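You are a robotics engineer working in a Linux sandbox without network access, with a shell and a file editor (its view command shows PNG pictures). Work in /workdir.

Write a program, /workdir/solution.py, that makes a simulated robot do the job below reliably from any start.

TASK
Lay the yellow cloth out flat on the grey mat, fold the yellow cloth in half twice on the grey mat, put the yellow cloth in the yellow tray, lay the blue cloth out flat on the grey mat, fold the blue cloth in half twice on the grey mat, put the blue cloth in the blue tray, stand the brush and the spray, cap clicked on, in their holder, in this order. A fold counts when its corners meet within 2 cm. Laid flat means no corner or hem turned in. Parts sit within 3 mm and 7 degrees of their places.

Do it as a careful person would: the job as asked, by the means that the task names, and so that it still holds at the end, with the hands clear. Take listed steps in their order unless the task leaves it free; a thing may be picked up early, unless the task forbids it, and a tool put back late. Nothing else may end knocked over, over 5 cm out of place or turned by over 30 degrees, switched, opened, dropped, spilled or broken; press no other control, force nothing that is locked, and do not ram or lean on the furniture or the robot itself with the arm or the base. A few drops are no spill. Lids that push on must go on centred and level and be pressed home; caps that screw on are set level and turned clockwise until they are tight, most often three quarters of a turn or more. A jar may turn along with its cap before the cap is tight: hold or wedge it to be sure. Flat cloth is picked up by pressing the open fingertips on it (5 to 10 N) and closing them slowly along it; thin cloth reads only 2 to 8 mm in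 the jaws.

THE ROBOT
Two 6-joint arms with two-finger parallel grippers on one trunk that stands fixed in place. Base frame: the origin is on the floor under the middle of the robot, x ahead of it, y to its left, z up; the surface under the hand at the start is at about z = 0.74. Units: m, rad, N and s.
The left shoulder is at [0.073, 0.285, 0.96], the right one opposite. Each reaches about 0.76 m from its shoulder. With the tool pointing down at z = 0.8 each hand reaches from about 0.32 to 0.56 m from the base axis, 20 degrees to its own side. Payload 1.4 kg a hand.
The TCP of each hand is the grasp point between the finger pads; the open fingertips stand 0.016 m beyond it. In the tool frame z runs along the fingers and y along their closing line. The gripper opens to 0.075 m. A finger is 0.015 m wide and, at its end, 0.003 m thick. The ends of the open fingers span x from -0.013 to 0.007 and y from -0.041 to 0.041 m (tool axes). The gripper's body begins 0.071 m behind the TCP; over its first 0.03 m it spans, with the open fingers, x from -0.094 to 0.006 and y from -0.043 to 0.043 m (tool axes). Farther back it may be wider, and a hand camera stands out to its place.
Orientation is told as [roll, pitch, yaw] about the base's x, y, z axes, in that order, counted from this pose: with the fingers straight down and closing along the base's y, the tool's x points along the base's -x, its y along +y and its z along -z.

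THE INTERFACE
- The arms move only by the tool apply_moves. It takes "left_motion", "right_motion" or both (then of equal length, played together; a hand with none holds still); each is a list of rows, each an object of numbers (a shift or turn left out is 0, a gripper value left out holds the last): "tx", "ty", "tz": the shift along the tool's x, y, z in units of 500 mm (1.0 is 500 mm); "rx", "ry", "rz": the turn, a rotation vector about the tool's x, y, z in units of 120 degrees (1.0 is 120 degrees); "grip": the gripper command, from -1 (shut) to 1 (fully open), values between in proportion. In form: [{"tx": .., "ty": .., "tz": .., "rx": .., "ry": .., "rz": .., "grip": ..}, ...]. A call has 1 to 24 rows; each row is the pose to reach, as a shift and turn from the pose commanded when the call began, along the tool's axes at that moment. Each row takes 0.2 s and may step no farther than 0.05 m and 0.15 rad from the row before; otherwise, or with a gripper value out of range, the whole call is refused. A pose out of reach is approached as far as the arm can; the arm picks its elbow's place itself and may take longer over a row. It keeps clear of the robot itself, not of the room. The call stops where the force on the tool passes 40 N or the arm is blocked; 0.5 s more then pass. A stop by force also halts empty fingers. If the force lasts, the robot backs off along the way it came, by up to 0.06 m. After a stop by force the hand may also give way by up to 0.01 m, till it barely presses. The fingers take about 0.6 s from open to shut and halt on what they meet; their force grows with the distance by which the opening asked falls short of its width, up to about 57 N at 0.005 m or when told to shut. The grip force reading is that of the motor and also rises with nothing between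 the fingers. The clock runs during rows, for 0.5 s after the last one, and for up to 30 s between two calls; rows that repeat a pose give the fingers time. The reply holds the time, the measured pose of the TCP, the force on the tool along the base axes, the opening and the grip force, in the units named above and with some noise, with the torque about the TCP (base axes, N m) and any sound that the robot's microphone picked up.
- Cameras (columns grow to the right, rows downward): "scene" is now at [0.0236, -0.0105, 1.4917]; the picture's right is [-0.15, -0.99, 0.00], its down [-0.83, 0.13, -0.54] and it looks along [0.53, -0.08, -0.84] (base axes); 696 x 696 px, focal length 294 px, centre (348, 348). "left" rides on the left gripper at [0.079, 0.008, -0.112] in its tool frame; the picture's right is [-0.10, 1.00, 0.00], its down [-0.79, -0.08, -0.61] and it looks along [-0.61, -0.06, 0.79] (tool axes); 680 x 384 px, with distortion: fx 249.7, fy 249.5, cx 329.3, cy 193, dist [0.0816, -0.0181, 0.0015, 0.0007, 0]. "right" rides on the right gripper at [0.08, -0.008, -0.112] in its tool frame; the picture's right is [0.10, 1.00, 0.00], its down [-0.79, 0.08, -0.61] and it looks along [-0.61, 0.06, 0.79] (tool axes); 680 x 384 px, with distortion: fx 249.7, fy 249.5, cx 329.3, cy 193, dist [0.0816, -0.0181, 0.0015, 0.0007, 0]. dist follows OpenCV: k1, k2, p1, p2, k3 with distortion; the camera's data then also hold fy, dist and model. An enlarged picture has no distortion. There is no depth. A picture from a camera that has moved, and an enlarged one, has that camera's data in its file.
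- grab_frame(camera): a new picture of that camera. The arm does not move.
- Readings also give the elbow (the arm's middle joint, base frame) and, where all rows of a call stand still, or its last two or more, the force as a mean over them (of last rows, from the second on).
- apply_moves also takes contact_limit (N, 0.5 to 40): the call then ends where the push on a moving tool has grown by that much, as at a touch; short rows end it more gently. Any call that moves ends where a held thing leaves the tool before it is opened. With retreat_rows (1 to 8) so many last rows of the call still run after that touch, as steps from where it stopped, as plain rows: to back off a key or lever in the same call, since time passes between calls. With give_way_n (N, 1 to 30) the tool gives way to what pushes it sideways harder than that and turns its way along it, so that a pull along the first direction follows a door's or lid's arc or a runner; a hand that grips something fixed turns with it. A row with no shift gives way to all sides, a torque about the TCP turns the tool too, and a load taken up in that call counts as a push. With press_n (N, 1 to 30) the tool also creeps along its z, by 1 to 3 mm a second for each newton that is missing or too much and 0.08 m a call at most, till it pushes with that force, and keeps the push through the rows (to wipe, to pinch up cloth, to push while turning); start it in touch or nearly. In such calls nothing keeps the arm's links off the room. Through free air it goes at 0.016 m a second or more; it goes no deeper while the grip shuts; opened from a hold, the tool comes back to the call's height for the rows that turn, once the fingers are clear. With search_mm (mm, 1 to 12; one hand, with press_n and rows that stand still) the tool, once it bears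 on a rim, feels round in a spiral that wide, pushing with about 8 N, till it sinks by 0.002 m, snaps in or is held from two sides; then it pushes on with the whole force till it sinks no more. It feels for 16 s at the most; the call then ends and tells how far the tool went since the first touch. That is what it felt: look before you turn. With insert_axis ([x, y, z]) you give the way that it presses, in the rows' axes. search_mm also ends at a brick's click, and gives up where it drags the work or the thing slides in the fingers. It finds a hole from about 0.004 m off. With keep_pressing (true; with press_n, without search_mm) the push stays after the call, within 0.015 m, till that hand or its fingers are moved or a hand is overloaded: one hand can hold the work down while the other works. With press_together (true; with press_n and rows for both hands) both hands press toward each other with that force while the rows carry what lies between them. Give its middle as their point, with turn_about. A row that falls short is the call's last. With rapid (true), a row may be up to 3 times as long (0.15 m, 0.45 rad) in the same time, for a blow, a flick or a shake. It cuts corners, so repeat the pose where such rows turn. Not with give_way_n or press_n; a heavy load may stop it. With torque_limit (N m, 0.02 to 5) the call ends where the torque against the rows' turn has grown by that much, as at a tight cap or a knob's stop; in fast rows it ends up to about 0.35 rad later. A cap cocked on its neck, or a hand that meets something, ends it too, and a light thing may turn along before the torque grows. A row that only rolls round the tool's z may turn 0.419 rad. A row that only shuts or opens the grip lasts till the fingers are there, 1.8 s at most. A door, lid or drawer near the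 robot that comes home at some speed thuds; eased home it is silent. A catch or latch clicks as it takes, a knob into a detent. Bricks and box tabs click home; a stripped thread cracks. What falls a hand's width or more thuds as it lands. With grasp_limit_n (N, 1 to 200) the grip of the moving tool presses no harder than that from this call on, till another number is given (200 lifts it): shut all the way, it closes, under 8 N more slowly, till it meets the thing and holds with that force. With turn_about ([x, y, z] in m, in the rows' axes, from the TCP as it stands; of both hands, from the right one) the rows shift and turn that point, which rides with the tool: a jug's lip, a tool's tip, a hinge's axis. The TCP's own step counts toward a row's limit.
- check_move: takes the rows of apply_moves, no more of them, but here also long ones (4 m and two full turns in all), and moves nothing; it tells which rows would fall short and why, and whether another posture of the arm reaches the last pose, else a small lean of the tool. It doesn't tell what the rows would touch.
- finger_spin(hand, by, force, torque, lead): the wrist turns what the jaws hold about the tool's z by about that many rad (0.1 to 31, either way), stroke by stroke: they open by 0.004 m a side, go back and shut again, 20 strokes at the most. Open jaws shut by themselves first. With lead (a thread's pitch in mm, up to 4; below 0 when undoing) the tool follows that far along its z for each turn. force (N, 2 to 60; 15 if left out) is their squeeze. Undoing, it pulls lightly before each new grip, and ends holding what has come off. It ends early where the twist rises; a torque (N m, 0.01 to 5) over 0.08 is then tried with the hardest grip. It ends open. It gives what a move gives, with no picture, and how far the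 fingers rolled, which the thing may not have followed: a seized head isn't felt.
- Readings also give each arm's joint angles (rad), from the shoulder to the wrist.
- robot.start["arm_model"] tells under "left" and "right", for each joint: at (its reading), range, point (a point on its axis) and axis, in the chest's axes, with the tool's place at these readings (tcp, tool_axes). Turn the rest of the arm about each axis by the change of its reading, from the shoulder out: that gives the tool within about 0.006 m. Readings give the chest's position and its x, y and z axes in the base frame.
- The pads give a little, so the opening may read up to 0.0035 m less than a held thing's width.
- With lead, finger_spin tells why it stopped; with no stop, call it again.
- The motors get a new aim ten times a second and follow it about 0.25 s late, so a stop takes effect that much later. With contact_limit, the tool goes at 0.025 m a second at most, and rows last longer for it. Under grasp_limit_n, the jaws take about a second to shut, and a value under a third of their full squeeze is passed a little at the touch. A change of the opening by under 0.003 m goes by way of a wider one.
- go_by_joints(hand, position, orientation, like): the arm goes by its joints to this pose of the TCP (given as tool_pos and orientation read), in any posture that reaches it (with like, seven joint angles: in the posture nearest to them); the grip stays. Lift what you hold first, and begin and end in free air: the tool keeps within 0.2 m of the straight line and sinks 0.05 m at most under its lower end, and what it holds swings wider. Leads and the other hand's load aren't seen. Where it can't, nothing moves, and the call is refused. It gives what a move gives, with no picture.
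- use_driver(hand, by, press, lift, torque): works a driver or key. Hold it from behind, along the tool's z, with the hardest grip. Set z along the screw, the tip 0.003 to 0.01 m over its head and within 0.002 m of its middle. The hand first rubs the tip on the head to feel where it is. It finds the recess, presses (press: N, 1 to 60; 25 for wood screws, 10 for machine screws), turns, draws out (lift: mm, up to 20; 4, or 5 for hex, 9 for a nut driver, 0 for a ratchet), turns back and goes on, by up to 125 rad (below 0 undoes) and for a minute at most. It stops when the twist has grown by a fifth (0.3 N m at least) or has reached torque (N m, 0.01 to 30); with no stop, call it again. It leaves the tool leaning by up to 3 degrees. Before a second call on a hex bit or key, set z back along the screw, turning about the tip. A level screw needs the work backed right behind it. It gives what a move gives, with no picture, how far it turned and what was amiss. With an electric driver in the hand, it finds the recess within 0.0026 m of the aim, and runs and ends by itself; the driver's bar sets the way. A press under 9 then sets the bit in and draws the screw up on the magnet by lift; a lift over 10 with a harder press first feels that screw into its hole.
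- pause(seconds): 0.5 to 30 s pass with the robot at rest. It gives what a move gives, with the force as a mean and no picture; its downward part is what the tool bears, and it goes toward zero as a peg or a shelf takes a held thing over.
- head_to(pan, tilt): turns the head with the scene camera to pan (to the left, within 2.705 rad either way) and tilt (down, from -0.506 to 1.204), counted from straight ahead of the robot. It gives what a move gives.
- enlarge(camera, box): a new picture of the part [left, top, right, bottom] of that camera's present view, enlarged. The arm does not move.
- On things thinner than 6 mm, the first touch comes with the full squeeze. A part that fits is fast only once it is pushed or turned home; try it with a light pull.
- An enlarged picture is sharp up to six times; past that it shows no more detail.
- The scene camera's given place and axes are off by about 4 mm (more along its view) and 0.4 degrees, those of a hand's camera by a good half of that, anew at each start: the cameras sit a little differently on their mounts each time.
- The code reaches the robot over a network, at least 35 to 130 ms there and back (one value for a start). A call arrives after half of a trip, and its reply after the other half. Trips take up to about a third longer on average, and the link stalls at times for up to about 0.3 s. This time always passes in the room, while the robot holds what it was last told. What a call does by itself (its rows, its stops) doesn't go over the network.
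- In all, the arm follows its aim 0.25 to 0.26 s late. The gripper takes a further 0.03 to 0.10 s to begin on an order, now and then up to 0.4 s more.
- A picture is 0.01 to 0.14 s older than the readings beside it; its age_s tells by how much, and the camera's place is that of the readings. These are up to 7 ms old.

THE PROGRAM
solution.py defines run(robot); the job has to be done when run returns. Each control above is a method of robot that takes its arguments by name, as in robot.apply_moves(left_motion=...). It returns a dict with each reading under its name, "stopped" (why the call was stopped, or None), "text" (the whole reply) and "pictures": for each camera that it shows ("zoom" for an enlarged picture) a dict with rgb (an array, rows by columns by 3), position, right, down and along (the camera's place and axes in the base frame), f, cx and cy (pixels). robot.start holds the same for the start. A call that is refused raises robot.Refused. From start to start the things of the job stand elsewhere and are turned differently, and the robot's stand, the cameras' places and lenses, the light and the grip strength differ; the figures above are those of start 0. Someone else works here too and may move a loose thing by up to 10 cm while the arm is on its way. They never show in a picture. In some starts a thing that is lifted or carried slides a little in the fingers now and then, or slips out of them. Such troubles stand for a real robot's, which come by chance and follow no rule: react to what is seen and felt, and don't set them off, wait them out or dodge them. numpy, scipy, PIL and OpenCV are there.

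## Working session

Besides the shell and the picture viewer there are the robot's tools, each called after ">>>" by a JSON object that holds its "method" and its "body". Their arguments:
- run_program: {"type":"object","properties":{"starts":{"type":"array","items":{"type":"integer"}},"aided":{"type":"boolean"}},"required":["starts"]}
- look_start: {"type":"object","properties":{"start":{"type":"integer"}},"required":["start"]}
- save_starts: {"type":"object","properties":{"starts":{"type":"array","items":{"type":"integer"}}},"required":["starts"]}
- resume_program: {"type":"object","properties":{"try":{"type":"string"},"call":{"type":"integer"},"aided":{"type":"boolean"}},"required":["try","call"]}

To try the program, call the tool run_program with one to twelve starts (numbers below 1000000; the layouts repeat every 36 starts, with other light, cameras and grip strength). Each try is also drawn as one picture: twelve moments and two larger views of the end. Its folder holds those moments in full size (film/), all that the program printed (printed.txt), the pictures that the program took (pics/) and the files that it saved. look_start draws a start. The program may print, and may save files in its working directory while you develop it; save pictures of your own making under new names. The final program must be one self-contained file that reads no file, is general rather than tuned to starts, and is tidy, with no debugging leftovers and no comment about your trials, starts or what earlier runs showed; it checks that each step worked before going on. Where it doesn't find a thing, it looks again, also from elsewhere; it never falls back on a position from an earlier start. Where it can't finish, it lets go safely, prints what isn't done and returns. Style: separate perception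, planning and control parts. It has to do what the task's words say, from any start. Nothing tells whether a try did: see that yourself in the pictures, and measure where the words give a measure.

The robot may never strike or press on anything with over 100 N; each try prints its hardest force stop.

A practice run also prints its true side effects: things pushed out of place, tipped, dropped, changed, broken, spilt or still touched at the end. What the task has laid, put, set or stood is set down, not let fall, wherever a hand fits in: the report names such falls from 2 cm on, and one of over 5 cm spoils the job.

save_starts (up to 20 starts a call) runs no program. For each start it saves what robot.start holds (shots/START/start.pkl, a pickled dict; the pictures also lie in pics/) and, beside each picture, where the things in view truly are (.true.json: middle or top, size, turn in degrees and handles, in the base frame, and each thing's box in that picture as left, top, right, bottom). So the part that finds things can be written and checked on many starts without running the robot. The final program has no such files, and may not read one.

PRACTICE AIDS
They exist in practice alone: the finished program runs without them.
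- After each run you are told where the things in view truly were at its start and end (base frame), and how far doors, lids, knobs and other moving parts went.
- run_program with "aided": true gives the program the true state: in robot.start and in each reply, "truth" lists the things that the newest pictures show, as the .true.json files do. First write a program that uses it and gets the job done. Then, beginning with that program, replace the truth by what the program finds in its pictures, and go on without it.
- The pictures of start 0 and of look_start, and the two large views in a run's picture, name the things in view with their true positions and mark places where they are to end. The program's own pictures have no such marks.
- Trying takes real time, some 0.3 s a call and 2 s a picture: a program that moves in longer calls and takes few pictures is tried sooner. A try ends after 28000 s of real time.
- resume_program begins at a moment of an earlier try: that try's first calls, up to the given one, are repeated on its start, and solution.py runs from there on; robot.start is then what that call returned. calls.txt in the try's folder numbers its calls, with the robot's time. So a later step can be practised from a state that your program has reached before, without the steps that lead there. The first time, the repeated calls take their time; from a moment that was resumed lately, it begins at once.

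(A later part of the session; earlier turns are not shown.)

```bash
cd /workdir; cat src/47_itemplan.py src/75_itemhand.py src/85_itemjob.py src/90_job.py
```

```text
# ----------------------------------------------------------------------------
# Planning: moving the brush, the spray and its cap
# ----------------------------------------------------------------------------

ITEM_HAND, ITEM_GAP, JAW_PLAY = "right", 0.004, 0.022
STEEPEST = -0.35  # the lean below which the hand's camera sees a standing thing only from its top


@dataclass
class Seat:
    """Where a thing's foot is to stand; heights are above the table."""
    foot: np.ndarray
    rim: float  # where it catches if it is off its place
    entry: float  # from where it goes straight down
    on: tuple = ()  # the name of the thing that it goes onto
    force: float = 0.0  # that presses it home

    @property
    def floor(self):
        return self.foot[2] - TABLE

    @property
    def is_narrow(self):
        return self.rim > self.floor


def socket_seat(holder, kind):
    return Seat(at(socket_place(holder, kind), HOLDER_FLOOR), HOLDER_RIM, HOLDER_RIM + 0.015)


def cap_seat(spray):
    base = spray.foot[2] - TABLE
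    return Seat(spray.foot + CAP_SEAT * UP, base + COLLAR_TOP, base + NOZZLE_TOP + 0.014, (SPRAY.name,), 20.0)


@dataclass
class Transfer:
    """How the hand takes a round thing and brings it upright over its place."""
    before: Pose
    grasp: Pose
    way: list
    after: np.ndarray  # the shift by which the hand leaves
    seat: Seat
    blind: bool  # whether the hand's camera may not know the thing from there


def holder_balls(holder):
    return np.vstack([[[*at(socket_place(holder, kind) + radius * along(angle), HOLDER_RIM - 0.002), 0.001]
                       for angle in np.arange(0, 2 * np.pi, 0.5)] for kind, (_, radius) in SOCKETS.items()])


def in_hand(body, pose):
    """The thing in the tool's axes."""
    return Body(body.kind, pose.R.T @ (body.foot - pose.p), pose.R.T @ body.axis)


def carried(held, pose):
    return Body(held.kind, pose.p + pose.R @ held.foot, pose.R @ held.axis)


def placing(held, foot, axes):
    """The pose, turned nearly like axes, at which the held thing stands upright with its foot there."""
    axes = rot(np.cross(axes @ held.axis, UP)) @ axes
    return Pose(foot - axes @ held.foot, axes)


def grasps(room, body):
    """Poses that take the thing across its axis, with their costs and the hand's lean once the thing stands."""
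    middle = body.foot + body.kind.grip_height * body.axis
    if body.stands:
        bearing = azimuth(room, ITEM_HAND, middle)
        return [(0.1 * turn ** 2 + 2 * (lean - 0.2) ** 2, Pose(middle, tool_axes(bearing + turn, lean)), lean)
                for turn in np.arange(-1.8, 1.9, 0.3) for lean in np.arange(-0.6, 0.9, 0.1)]
    return [(abs(lean - 0.8), Pose(at(middle, 0.02), tool_axes(heading(way * body.axis), -way * lean)), way * (np.pi / 2 - lean))
            for way in (1, -1) for lean in np.arange(0.3, 1.2, 0.1)]


def tightness(room, kind, poses, ignore):
    """A cost for the hand's nearness to things and to its joints' ends at these poses; None if it cannot be there."""
    margin = min(room.arms[ITEM_HAND].margin(pose) for pose in poses)
    if margin < 0.08:
        return None
    gap = min(room.gap(ITEM_HAND, pose, 2 * kind.radius + JAW_PLAY, ignore) for pose in poses)
    return None if gap < ITEM_GAP else 60 * max(0.0, 0.018 - gap) + 2 * max(0.0, 0.2 - margin)


def leaving(room, kind, pose, ignore):
    """The cheapest shift that takes the open fingers clear of the thing they are around, and its cost; or None."""
    options = []
    for share in (1.0, 0.5, 0.0):
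        shift = unit(UP - share * (UP + pose.R[:, 2])) * (kind.height - kind.grip_height + 0.03)
        cost = tightness(room, kind, [pose, pose.moved(shift / 2), pose.moved(shift)], ignore)
        options += [] if cost is None else [(cost + 0.1 * (1 - share), shift)]
    return min(options, key=lambda option: option[0], default=None)


def carrying(room, held, grasp, above, ignore):
    """The lowest way from the grasp to the pose above the place that keeps hand and thing clear; or None."""
    others = np.vstack([balls for name, balls in room.things.items() if name != held.kind.name])
    for height in np.arange(0.035, 0.14, 0.02):
        rises = [max(0.0, TABLE + height - carried(held, pose).foot[2]) for pose in (grasp, above)]
        ends = [room.raised(ITEM_HAND, pose, rise * UP, least=ITEM_GAP, ignore=ignore) for pose, rise in zip((grasp, above), rises)]
        if not all(ends):
            return None
        for bulge in (0.0, 0.04, 0.08):
            outward = np.r_[bulge * along(azimuth(room, ITEM_HAND, (grasp.p + above.p) / 2)), 0.0]
            way = [ends[0].towards(ends[1], share).moved(4 * share * (1 - share) * outward) for share in np.linspace(0, 1, 9)]
            if all(clearance(carried(held, pose).balls(), others) > 0.002 for pose in way[1:-1]) and \
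                    room.allows(ITEM_HAND, *way[1:-1], least=0.008, opening=2 * held.kind.radius, ignore=ignore[:1]):
                return way[::2] + [above]
    return None


def plan_transfer(room, body, seat):
    """Take the thing and stand it on its seat; or None."""
    kind, ignore, entry = body.kind, (body.kind.name, *seat.on), (seat.entry - seat.floor) * UP
    bearing, options, plans = azimuth(room, ITEM_HAND, seat.foot), [], []
    for cost, grasp, lean in grasps(room, body):
        before = (lean > STEEPEST or not seat.is_narrow) and leaving(room, kind, grasp, ignore)
        options += [(cost + before[0], grasp, before[1], lean)] if before else []
    for cost, grasp, before, lean in sorted(options, key=lambda option: option[0])[:25]:
        if len(plans) >= 3:
            break
        held, ends = in_hand(body, grasp), []
        for turn in np.arange(-1.8, 1.9, 0.3):
            end = placing(held, seat.foot, tool_axes(bearing + turn, lean))
            swing = norm(rot_vector(end.R @ grasp.R.T))
            above = tightness(room, kind, [end.moved(entry)], ignore) if swing < 2.8 else None
            after = above is not None and leaving(room, kind, end, ignore)
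            ends += [(after[0] + above + 0.1 * turn ** 2 + 0.1 * swing, end, after[1])] if after else []
        for more, end, after in sorted(ends, key=lambda option: option[0])[:3]:
            way = carrying(room, held, grasp, end.moved(entry), ignore)
            if way and all(room.way_in({ITEM_HAND: pose}) is not None for pose in (grasp.moved(before), end.moved(after))):
                plans.append((cost + more, Transfer(grasp.moved(before), grasp, way, after, seat, body.stands and lean < STEEPEST)))
                break
    return min(plans, key=lambda plan: plan[0])[1] if plans else None


def plan_setting_aside(room, body, others):
    """Stand the thing on the free table beside the mat, where the hand has room; or None."""
    places = [room.mat.place([x, y]) for y in (-0.21, -0.29) for x in (-0.01, -0.06, -0.11)]
    places += [room.mat.place([x, -0.1]) for x in (0.0, -0.08)] * (body.kind is not CAP)
    plans = (plan_transfer(room, body, Seat(at(place), 0.0, 0.03)) for place in places
             if place[0] > 0.31 and all(norm(other.foot[:2] - place) > 0.075 for other in others))
    return next(filter(None, plans), None)

# ----------------------------------------------------------------------------
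# Control: taking and setting down round things
# ----------------------------------------------------------------------------

class ItemHand(Hands):
    """Works with one hand, and takes the last millimetres from that hand's camera."""

    NUDGES = 0.0014 * np.array([0, 0, 1, -1, 0, 2, -2, 1, -1, 0])  # along the camera's view, in which it is the least sure
    HOVER, RUN_UP = 0.004, 0.014

    def pose(self):
        return self.motion.pose(ITEM_HAND)

    def move(self, *poses, **options):
        return self.motion.move({ITEM_HAND: poses}, **options)

    def settle(self, pose, reach):
        self.motion.settle({ITEM_HAND: pose}, reach=reach, turn=0.01, tries=2)

    def grips(self, kind):
        return abs(self.motion.width(ITEM_HAND) - 2 * kind.radius) < 0.006

    def sight(self, body, reach=0.015):
        """The thing as the hand's camera sees it near where it is thought to be, or None; and the picture."""
        view = self.cameras.close_up(ITEM_HAND, body.box(0.01))
        level = body.foot[2] - TABLE if body.stands else 0.0
        seen = find_body(view, body.kind, level=level, lying=not body.stands, near=(body.middle, reach), least=0.45)
        if seen and seen.axis @ body.axis < 0:
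            seen = Body(seen.kind, 2 * seen.middle - seen.foot, -seen.axis)
        SIGHT(self, view, body, seen)  #DEV
        return seen, view

    def take(self, body, plan):
        """Grasp the thing. Returns it in the tool's axes, or None with the hand drawn back."""
        opening = 2 * body.kind.radius + JAW_PLAY
        seen = self.approach({ITEM_HAND: plan.before}, {ITEM_HAND: opening}) and (body if plan.blind else self.sight(body)[0])
        if not seen:
            return None
        shift = seen.middle - body.middle
        if not self.move(plan.before.moved(shift), plan.grasp.moved(shift), speed=0.1):
            seen = seen if plan.blind else self.sight(seen, 0.006)[0] or seen
            self.settle(plan.grasp.moved(seen.middle - body.middle), 0.0015)
            held = in_hand(seen, self.pose())
            self.motion.grip({ITEM_HAND: 2 * body.kind.radius + 0.005})
            self.motion.grip({ITEM_HAND: 0.0}, grasp_limit_n=FREE_GRIP)
            DBG(' took', body.kind.name, (held.foot * 1e3).round(1), held.axis.round(3), STATE(self.motion))
            if self.grips(body.kind):
                return Body(body.kind, held.foot * [1, 0, 1], unit(held.axis * [1, 0, 1]))
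            self.motion.grip({ITEM_HAND: opening})
        self.move(plan.before.moved(shift), speed=0.1)
        return None

    def look_at_held(self, held):
        """The held thing where the camera sees its foot now."""
        body = carried(held, self.pose())
        view = self.cameras.close_up(ITEM_HAND, body.box(0.01))
        foot = fit_ring(view, own_mask(view, body), body.foot, held.kind.radius)
        SIGHT(self, view, body, None if foot is None else replace(body, foot=foot), 'held')  #DEV
        return held if foot is None else in_hand(replace(body, foot=foot), self.pose())

    def lower(self, held, end, rim):
        """Come down to just over the rim, again and again till the foot is true to this pose, and go on down to it."""
        goal, aim = carried(held, end).foot, np.zeros(3)
        hover = end.moved((TABLE + rim + self.HOVER - goal[2]) * UP)
        for _ in range(4):
            self.move(hover.moved(aim + self.RUN_UP * UP), hover.moved(aim), speed=0.05)
            miss = goal - carried(held, self.pose()).foot
            DBG('  hover', (miss * 1e3).round(1), STATE(self.motion))
            if norm(miss[:2]) < 0.0007 or self.pose().p[2] > hover.p[2] + 0.005:
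                break
            aim += miss * [0.9, 0.9, 0]
        self.move(self.pose().moved((miss[2] - 0.002) * UP), speed=0.03, leads={ITEM_HAND: self.motion.lead(ITEM_HAND)})
        DBG('  down', ((goal - carried(held, self.pose()).foot) * 1e3).round(1), STATE(self.motion), TRUTH(self, carried(held, self.pose())))

    def set_in(self, held, plan, find_place):
        """Whether the held thing has been lowered onto its seat; where it catches, it is lifted and aimed anew."""
        seat, above = plan.seat, plan.way[-1]
        if not seat.is_narrow:
            self.move(placing(held, seat.foot - 0.002 * UP, above.R), speed=0.04)
            return self.grips(held.kind)
        for nudge in self.NUDGES:
            if not self.grips(held.kind):
                return False
            held, place = self.look_at_held(held), find_place()
            if place is None:
                return False
            end = placing(held, at(place + nudge * unit(above.R[:2, 0]), seat.floor), above.R)
            self.lower(held, end, seat.rim)
            AFTER_DOWN(self, held, find_place)  #DEV
            if self.pose().p[2] - end.p[2] < 0.55 * (seat.rim - seat.floor):
                return self.grips(held.kind)
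            self.move(self.pose().moved((seat.entry - seat.rim) * UP / 2), end.moved((seat.entry - seat.floor) * UP), speed=0.06)
        return False

    def click(self, force):
        """Press straight down, harder if need be, till it is heard to snap home."""
        arm, start, pose = self.motion.arms[ITEM_HAND], self.motion.command[ITEM_HAND], self.pose()
        for push in (force, 1.5 * force):
            self.motion.play({ITEM_HAND: [(start.led(arm.give(pose, -share * push * UP)), 0.0) for share in (0.4, 0.7, 1.0, 1.0, 0.5, 0.1)]})
            DBG('  pushed', push, ((self.pose().p - pose.p) * 1e3).round(1), STATE(self.motion))
            if re.search("heard:.*(snap|click)", self.motion.reply["text"]):
                return True
        return False

    def release(self, kind, after):
        """Take the load off the thing, open, and draw the fingers clear."""
        self.motion.play({ITEM_HAND: [(self.motion.reading(ITEM_HAND), 0.0)]})
        now = self.pose()
        self.motion.grip({ITEM_HAND: 2 * kind.radius + JAW_PLAY}, 2)
        DBG('  released', ((self.pose().p - now.p) * 1e3).round(1), STATE(self.motion))
        self.move(now.moved(after), speed=0.1)

    def transfer(self, body, plan, find_place=None):
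        """Take the thing to its seat, or else back to where it was. Returns whether it is home."""
        held, home, rise = self.take(body, plan), False, 0.0
        if held:
            start = self.pose()
            self.move(*plan.way, speed=0.15)
            DBG(' carried', STATE(self.motion))
            if self.grips(body.kind) and self.set_in(held, plan, find_place):
                home = not plan.seat.force or self.click(plan.seat.force)
                self.release(body.kind, plan.after)
            elif self.grips(body.kind):
                self.move(*plan.way[::-1], start.moved(0.01 * UP), speed=0.15)
                self.move(start.moved(-0.002 * UP), speed=0.04)
                self.release(body.kind, plan.before.p - plan.grasp.p)
            else:
                self.motion.grip({ITEM_HAND: 2 * body.kind.radius + JAW_PLAY})
                rise = 0.07
        self.park([ITEM_HAND], rise)
        return home

# ----------------------------------------------------------------------------
# The job: brush, cap and spray
# ----------------------------------------------------------------------------

class ItemJob:
    """Stands the brush and the capped spray in their holder."""

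    ATTEMPTS = 6

    def __init__(self, motion, cameras, room):
        self.cameras, self.room, self.hand = cameras, room, ItemHand(motion, cameras, room)
        self.holder, self.bodies, self.view = None, {}, None
        self.misses = Counter()  # how often in a row a thing has not been got home
        self.clicked = False

    def locate(self, view, kind):
        """The thing in its socket or on the spray, or else standing or lying on the table; or None."""
        if self.holder and kind in SOCKETS and stands_in(view, kind, socket_place(self.holder, kind)):
            return Body(kind, socket_seat(self.holder, kind).foot, UP)
        hidden, guesses = np.zeros(view.rgb.shape[:2], np.uint8), [(False, 0.8), (True, 0.8), (False, 0.55), (True, 0.6)]
        if kind is CAP:
            worn = SPRAY in self.bodies and cap_on(view, self.bodies[SPRAY])
            if worn:
                return worn
            for body in self.bodies.values():
                hidden |= hull_mask(view, body.box(0.0))
            guesses = [(False, 0.75), (True, 0.8)]
        if self.misses[kind] % 3 == 2:
            guesses.insert(0, (True, 0.75))
        return next(filter(None, (find_body(view, kind, hidden, lying=lying, least=least) for lying, least in guesses)), None)

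    def note(self, view):
        """Enter the holder and the things that this picture shows, unless they are known already."""
        self.holder = self.holder or find_holder(view)
        for kind in (BRUSH, SPRAY, CAP):
            body = kind not in self.bodies and self.locate(view, kind)
            if body:
                self.bodies[kind] = body

    def look(self):
        """Find what the scene camera shows, and keep the arms clear of it from now on."""
        self.view = self.cameras.scene(self.room.mat.place([[-0.22, -0.1], [0.22, -0.1], [-0.22, -0.64], [0.2, -0.64]]))
        self.bodies = {}
        self.note(self.view)
        self.enter()
        SAVE('items', self.view)
        DBG('look', {k.name: TRUTH(self.hand, b) for k, b in self.bodies.items()}, NOW(self.hand.motion))

    def enter(self):
        things = {kind.name: body.balls() for kind, body in self.bodies.items()}
        things["clutter"] = clutter_balls(self.view, self.room.mat, self.bodies.values())
        things["holder"] = holder_balls(self.holder) if self.holder else []
        for name in (BRUSH.name, SPRAY.name, CAP.name, "clutter", "holder"):
            self.room.things.pop(name, None)
        self.room.things.update({name: balls for name, balls in things.items() if len(balls)})

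    def find(self, *kinds):
        """Look for these things and the holder: from the head, then with the arm aside, then from the hand."""
        self.look()
        for x, y, yaw in ((-0.12, -0.12, 0.5), (-0.1, -0.3, -0.6), (-0.12, -0.48, 0.2)):
            if self.holder and all(kind in self.bodies for kind in kinds):
                break
            point = np.maximum(at(self.room.mat.place([x, y]), 0.26), [0.3, -1.0, 0.0])
            hold = reachable_hold(self.room, ITEM_HAND, point, yaw)
            if hold and self.hand.approach({ITEM_HAND: hold.pose()}, {ITEM_HAND: FULL_OPENING}):
                self.note(self.cameras.scene(self.room.mat.place([0.0, -0.37]), 0.3))
                self.note(self.cameras.whole(ITEM_HAND))
                self.enter()
            self.hand.park([ITEM_HAND])
        missing = [kind.name for kind in kinds if kind not in self.bodies] + ["holder"] * (not self.holder)
        if missing:
            raise Failed("not found: " + ", ".join(missing))
        return [self.bodies[kind] for kind in kinds]

    def socket_seen(self, kind):
        corners = self.holder.place(SQUARE * (HOLDER_HALF + 0.01))
        view = self.cameras.close_up(ITEM_HAND, [at(corner) for corner in corners])
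        holder = find_holder(view, self.holder)
        SAVE('holder', view)
        DBG('  holder', holder and (((holder.middle - self.holder.middle) * 1e3).round(1), round(np.degrees(holder.yaw), 1)))
        return socket_place(holder or self.holder, kind)

    def collar_seen(self):
        spray, view = self.hand.sight(self.bodies[SPRAY])
        DBG('  collar', spray and ((collar_place(view, spray) - spray.foot[:2]) * 1e3).round(1))
        return spray and collar_place(view, spray)

    def make_room(self, body):
        """Set the thing aside, or else the nearest other one that is not home."""
        free = [other for other in self.bodies.values() if other.foot[2] < TABLE + 0.001 or not other.stands]
        for other in sorted(free, key=lambda other: (self.misses[other.kind], norm(other.foot - body.foot))):
            plan = plan_setting_aside(self.room, other, self.bodies.values())
            if plan:
                DBG(' aside', other.kind.name, plan.seat.foot, plan.blind)
                self.hand.transfer(other, plan)
                return
        raise Failed(f"the hand has no way to the {body.kind.name}")

    def bring(self, body, seat, find_place):
        """Take the thing to its seat, or make room for that. Returns whether it is home."""
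        plan = plan_transfer(self.room, body, seat)
        home = bool(plan) and self.hand.transfer(body, plan, find_place)
        if not plan:
            self.make_room(body)
        self.misses[body.kind] = 0 if home else self.misses[body.kind] + 1
        return home

    def stand_in_holder(self, kind):
        for attempts_left in range(self.ATTEMPTS, -1, -1):
            body, = self.find(kind)
            if body.stands and norm(body.foot[:2] - socket_place(self.holder, kind)) < 0.003:
                return
            if attempts_left:
                self.bring(body, socket_seat(self.holder, kind), lambda: self.socket_seen(kind))
        raise Failed(f"the {kind.name} does not stand in the holder")

    def put_cap_on(self):
        for attempts_left in range(self.ATTEMPTS, -1, -1):
            spray, cap = self.find(SPRAY, CAP)
            if self.clicked and norm(cap.foot - spray.foot) < COLLAR_TOP + 0.001 and cap.foot[2] > spray.foot[2] + 0.05:
                return
            if attempts_left and spray.stands:
                self.clicked = self.bring(cap, cap_seat(spray), self.collar_seen)
            elif attempts_left:
                self.make_room(spray)
        raise Failed("the cap is not clicked on the spray")


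# ----------------------------------------------------------------------------
# The whole job
# ----------------------------------------------------------------------------

STEPS = ("lay flat, fold twice and stow the yellow cloth", "lay flat, fold twice and stow the blue cloth",
         "stand the brush in the holder", "click the cap on the spray", "stand the spray in the holder")


def do_steps(motion, cameras, room):
    """Work through the steps, yielding after each."""
    items = ItemJob(motion, cameras, room)
    cloths = [ClothJob(motion, cameras, room, colour, side) for colour, side in (("yellow", 1), ("blue", -1))]
    for cloth in cloths:
        cloth.find_tray()
    for cloth in cloths:
        items.look()
        yield cloth.do()
    yield items.stand_in_holder(BRUSH)
    yield items.put_cap_on()
    for kind in (SPRAY, BRUSH):
        items.stand_in_holder(kind)
    yield items.put_cap_on()


def run(robot):
    motion = Motion(robot)
    cameras, room, done = Cameras(motion), None, 0
    try:
        room = Room(motion.arms, set_up(motion, cameras))
        for _ in do_steps(motion, cameras, room):
            print("Done:", STEPS[done])
            done += 1
    except (Failed, robot.Refused) as reason:
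        if room:
            Hands(motion, cameras, room).stand_down()
        print(f"Stopped: {reason}.\nNot done:", "; ".join(STEPS[done:]))
```

```bash
cd /workdir; cat dev/dbg.py
```

```text
import pickle as _pk, time as _time, os as _os
np.set_printoptions(precision=4, suppress=True, linewidth=200)
_T0 = _time.time()
def DBG(*a):
    with open('log.txt', 'a') as f: print(*a, file=f)
_N = [0]
def SAVE(name, obj):
    _N[0] += 1
    if isinstance(obj, np.ndarray):
        cv2.imwrite(f'd{_N[0]:03d}_{name}.jpg', obj[..., ::-1] if obj.ndim == 3 else obj, [1, 92])
    else:
        d = {k: ((v.p, v.R) if isinstance(v, Pose) else v) for k, v in obj.__dict__.items()}
        _pk.dump(d, open(f'd{_N[0]:03d}_{name}.pk', 'wb'))
def LOAD(f):
    v = View.__new__(View); d = _pk.load(open(f, 'rb'))
    v.__dict__.update({k: (Pose(*x) if isinstance(x, tuple) else x) for k, x in d.items()}); return v
_call = Motion.call
_CALLS = [0]
def _logged(self, name, **k):
    t0 = self.reply['time_s']; r = _call(self, name, **k); _CALLS[0] += 1
    n = len(k.get('left_motion', k.get('right_motion', [])))
    with open('texts.txt', 'a') as f: print(f'#{_CALLS[0]} {name} rows={n} dt={r.get("time_s", t0) - t0:.1f}', ' | '.join(l for l in r['text'].split('\n') if not any(w in l for w in ('elbow', 'chest', 'torque:', 'head pan', 'orientation'))) if name == 'apply_moves' else '', file=f)
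    cut = r.get('stopped') or next((key + ' ' + str(r[key]) for key in r if 'out of reach' in key), None)
    extra = [l for l in r['text'].split('\n') if ('sound' in l or 'leant' in l or 'heard' in l)]
    if cut or extra: DBG('   !', _CALLS[0], name, cut, extra)
    if 'truth' in r: self.truth = {**getattr(self, 'truth', {}), **{t['name']: t for t in r['truth']}}
    return r
Motion.call = _logged
def NOW(m): return f"[#{_CALLS[0]} t={m.reply['time_s']} real={_time.time()-_T0:.0f}]"
def DRAW(cloth, marks=(), scale=2):
    im = cv2.resize(cloth.top, None, fx=scale, fy=scale, interpolation=cv2.INTER_CUBIC)
    P = lambda p: tuple(int(v) for v in np.round((cloth.grid.pixel(p) + 0.5) * scale - 0.5))
    for c in cloth.corners:
        col = (255, 0, 0) if c.quality > 0.3 else (255, 255, 255)
        cv2.circle(im, P(c.place), 4, col, 1)
        cv2.putText(im, f'{c.quality:.2f}', P(c.place + 0.012 * c.inward), 0, 0.5, col, 1)
    for p in marks: cv2.drawMarker(im, P(p), (255, 0, 255), 1, 12, 2)
    cv2.putText(im, f'A={cloth.area*1e4:.0f}', (2, im.shape[0] - 5), 0, 0.6, (0, 255, 0), 1)
    n = max(im.shape[:2] + (330 * scale,)); out = np.zeros((n, n, 3), np.uint8); out[:im.shape[0], :im.shape[1]] = im
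    return out
def STATE(m, hs=('right',)):
    def tipz(h): p = m.pose(h); return round(((p.tip[2] - TABLE) - 0.005 * abs(p.R[2, 0])) * 1e3, 1)
    return ' | '.join(f"{h[0]} {m.pose(h).tip[:2].round(3)} z={tipz(h)} tilt={np.degrees(m.pose(h).R[2,1]):.1f} w={m.width(h)*1e3:.1f} g={m.reply[h+'_gripper_force']:.0f} F={m.force(h).round(0)}" for h in hs) + f" t={m.reply['time_s']} #{_CALLS[0]}"
_NAMES = {'brush': 'dust brush', 'spray': 'screen spray', 'cap': 'spray cap'}
def TRUTH(hand, b):
    T = getattr(hand.motion, 'truth', {}); t = T.get(_NAMES[b.kind.name])
    if not t or 'grey mat' not in T: return (b.foot - [0, 0, TABLE]).round(4).tolist()
    c = np.array(t['centre']) + np.r_[hand.room.mat.middle - T['grey mat']['top'][:2], 0]
    return f"err{((b.foot + b.axis * t['size'][2] / 2 - c) * 1e3).round(1).tolist()} tilt{t.get('tilt')}"
def SIGHT(hand, view, body, seen, tag='sight'):
    im = view.rgb.copy()
    for b, col in ((body, (0, 255, 0)), (seen, (255, 0, 255))):
        for p in view.project(silhouette(b.kind, b.foot, b.axis, view.pose.p)) if b else (): cv2.circle(im, tuple(np.round(np.clip(p, -9, 999)).astype(int).tolist()), 2, col, -1)
    SAVE(f'{tag}_{body.kind.name}', im); SAVE(f'{tag}_{body.kind.name}', view)
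    DBG(' ', tag, body.kind.name, 'expected', TRUTH(hand, body), 'seen', seen and (((seen.foot - body.foot) * 1e3).round(1).tolist(), TRUTH(hand, seen), round(float(likeness(view, item_mask(view, body.kind.colour), body.kind, seen.foot, seen.axis)), 2)))

PHOTOS = {'keep': (), 'air': False}
def SNAP(hands, hs, label):
    if label not in PHOTOS['keep']: return
    ims = []
    for h in hs:
        im = cv2.resize(hands.cameras.enlarged(h, [235, 75, 435, 188]).rgb, (400, 226), interpolation=cv2.INTER_AREA); im = np.clip(im.astype(np.float32) ** 0.8 * 3.3, 0, 255).astype(np.uint8)
        cv2.putText(im, f'{h[0]} {label} w={hands.motion.width(h)*1e3:.1f}', (3, 216), 0, 0.55, (255, 0, 255), 2); ims.append(im)
    SAVE('snap_' + label, np.vstack(ims))
def AIR(hands):
    if PHOTOS['air']: SAVE('air', hands.cameras.scene([hands.motion.pose(h).tip[:2] for h in HANDS], 0.05, 0.10).rgb)
def SEEN(job, name):
    cl, q = job.cloth, job.quad
    if cl is None: DBG('SEEN', name, None); return
    SAVE(name, cl.view); SAVE(name, DRAW(cl, q.corners))
    tips = [round(max((c.square for c in cl.corners if norm(c.place - k) < 0.016), default=0.0), 1) for k in q.corners]
    DBG('SEEN', job.colour, name, f'd{_N[0]:03d} A={cl.area*1e4:.0f} len', (q.lengths * 1e3).round().astype(int).tolist(), 'cgap', (q.corner_gaps * 1e3).round().astype(int).tolist(), 'hgap', int(q.hem_gaps.max() * 1e3), 'tips', tips, 'over', round(overhang(job.room.mat, cl.outline) * 1e3), NOW(job.hands.motion))
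def RESUMED(robot):
    """Motion, cameras and room at a resumed moment, with the start's calibration cached."""
    no = int(_os.getcwd().split('start')[-1].split('_')[0]); m = Motion(robot); c = Cameras(m); f = f'/workdir/cal/{no}.pk'
    if m.reply['time_s'] > 1:
        for h in HANDS: m.adrift[h] = True; m.resume_command(h)
    if _os.path.exists(f) and m.reply['time_s'] > 1:
        d = _pk.load(open(f, 'rb')); c.head = d['head']; c.correction = Pose(*d['corr']); mat = Square(*d['mat'])
        for h in HANDS: m.arms[h].errors = d[h]
        m.move({h: [parking_pose(h)] for h in HANDS})
        m.call('head_to', pan=c.head[0], tilt=c.head[1]); c.whole('scene')
    else:
        mat = set_up(m, c); d = dict(head=c.head, corr=(c.correction.p, c.correction.R), mat=(mat.middle, mat.yaw), **{h: m.arms[h].errors for h in HANDS})
        _pk.dump(d, open('cal.pk', 'wb'))
    DBG(_os.getcwd(), mat, NOW(m))
    return m, c, Room(m.arms, mat)
def FILM(hands, label, hs=HANDS, box=(170, 0, 510, 192)):
    ims = []
    for h in hs:
        im = cv2.resize(hands.cameras.enlarged(h, box).rgb, (510, 288), interpolation=cv2.INTER_AREA); im = np.clip(im.astype(np.float32) ** 0.8 * 3.3, 0, 255).astype(np.uint8)[::-1, ::-1].copy()
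        cv2.putText(im, f'{h[0]} {label} z={(hands.motion.pose(h).tip[2]-TABLE)*1e3:.0f} w={hands.motion.width(h)*1e3:.1f}', (3, 280), 0, 0.6, (255, 0, 255), 2); ims.append(im)
    SAVE('film_' + label, np.vstack(ims))
def ZOOM(H, h, label, box=(215, 60, 455, 196), size=(420, 238)):
    im = cv2.resize(H.cameras.enlarged(h, box).rgb, size, interpolation=cv2.INTER_AREA); im = np.clip(im.astype(np.float32) ** 0.8 * 3.3, 0, 255).astype(np.uint8)[::-1, ::-1].copy()
    cv2.putText(im, f'{h[0]} {label} z={(H.motion.pose(h).tip[2]-TABLE)*1e3:.0f} w={H.motion.width(h)*1e3:.1f}', (3, size[1] - 8), 0, 0.55, (255, 0, 255), 2); return im
def SHEET(name, ims, cols=4):
    ims = ims + [ims[0] * 0] * (-len(ims) % cols); SAVE(name, np.vstack([np.hstack(ims[k:k + cols]) for k in range(0, len(ims), cols)]))
def AFTER_DOWN(hand, held, find_place):
    if not PHOTOS.get('after'): return
    h = hand.look_at_held(held); T = getattr(hand.motion, 'truth', {})
    if held.kind is CAP and 'spray cap' in T and 'screen spray' in T: DBG('   TRUE cap-spray', ((np.array(T['spray cap']['centre']) - T['screen spray']['centre']) * 1e3).round(1), T['spray cap'].get('tilt'), T['screen spray'].get('tilt'))
```

```bash
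cd /workdir; ls runs | sed 's/_start.*//' | uniq -c | tr '\n' ' '; echo; grep -H "fold1\b" runs/04[3-9]_start*/log.txt | grep -v " fold1 " | cut -c1-230 | head -60; cat dev/f2.py
```

```text
      1 003       1 004       3 005       1 006       1 007       1 008       1 009      12 010       3 011       1 012       3 013       2 014       6 015       7 016       8 017      12 018      12 019       3 020      12 021       3 022       2 023      12 024       1 025       2 026       1 027       1 028       1 029       1 030       1 031       1 032      12 033      12 034       1 035       1 036       1 037       1 038       1 039       1 040       1 041       1 042       1 043       1 044       1 045       1 046       1 047      12 048      12 049 
import sys,glob,re
for run in sys.argv[2:]:
  for f in sorted(glob.glob(f'runs/{run}_start*/log.txt')):
    L=open(f).read().split('\n'); on=False
    for l in L:
        if l.startswith(' '+sys.argv[1]+' '): on=True; out=[f.split('/')[1].replace('start',''), 'lean '+' '.join(re.findall(r'\], (-?[\d.]+)\)',l))]; n=0
        elif on:
            wg=' '.join(f'{w}/{g}' for w,g in re.findall(r'w=([\d.]+) g=(\d+)',l))
            if l.startswith(' landed'): out.append('z '+' '.join(re.findall(r'z=(-?[\d.]+)',l))+' F '+' '.join(x.split()[-1].strip('.') for x in re.findall(r'F=\[([^\]]*)\]',l)))
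            if l.startswith(' closed'): out.append('C '+wg)
            if l.startswith(' flaps'): out.append(re.search(r'\[[^\]]*\]',l).group(0).replace('.','').replace('  ',' '))
            if l.startswith(' carried') and n<2: out.append('L '+wg); n+=1
            if l.startswith('SEEN'): on=False; print(' | '.join(out), '=>', ' '.join(l.split()[4:]).split(' tips')[0].replace(',',''))
```

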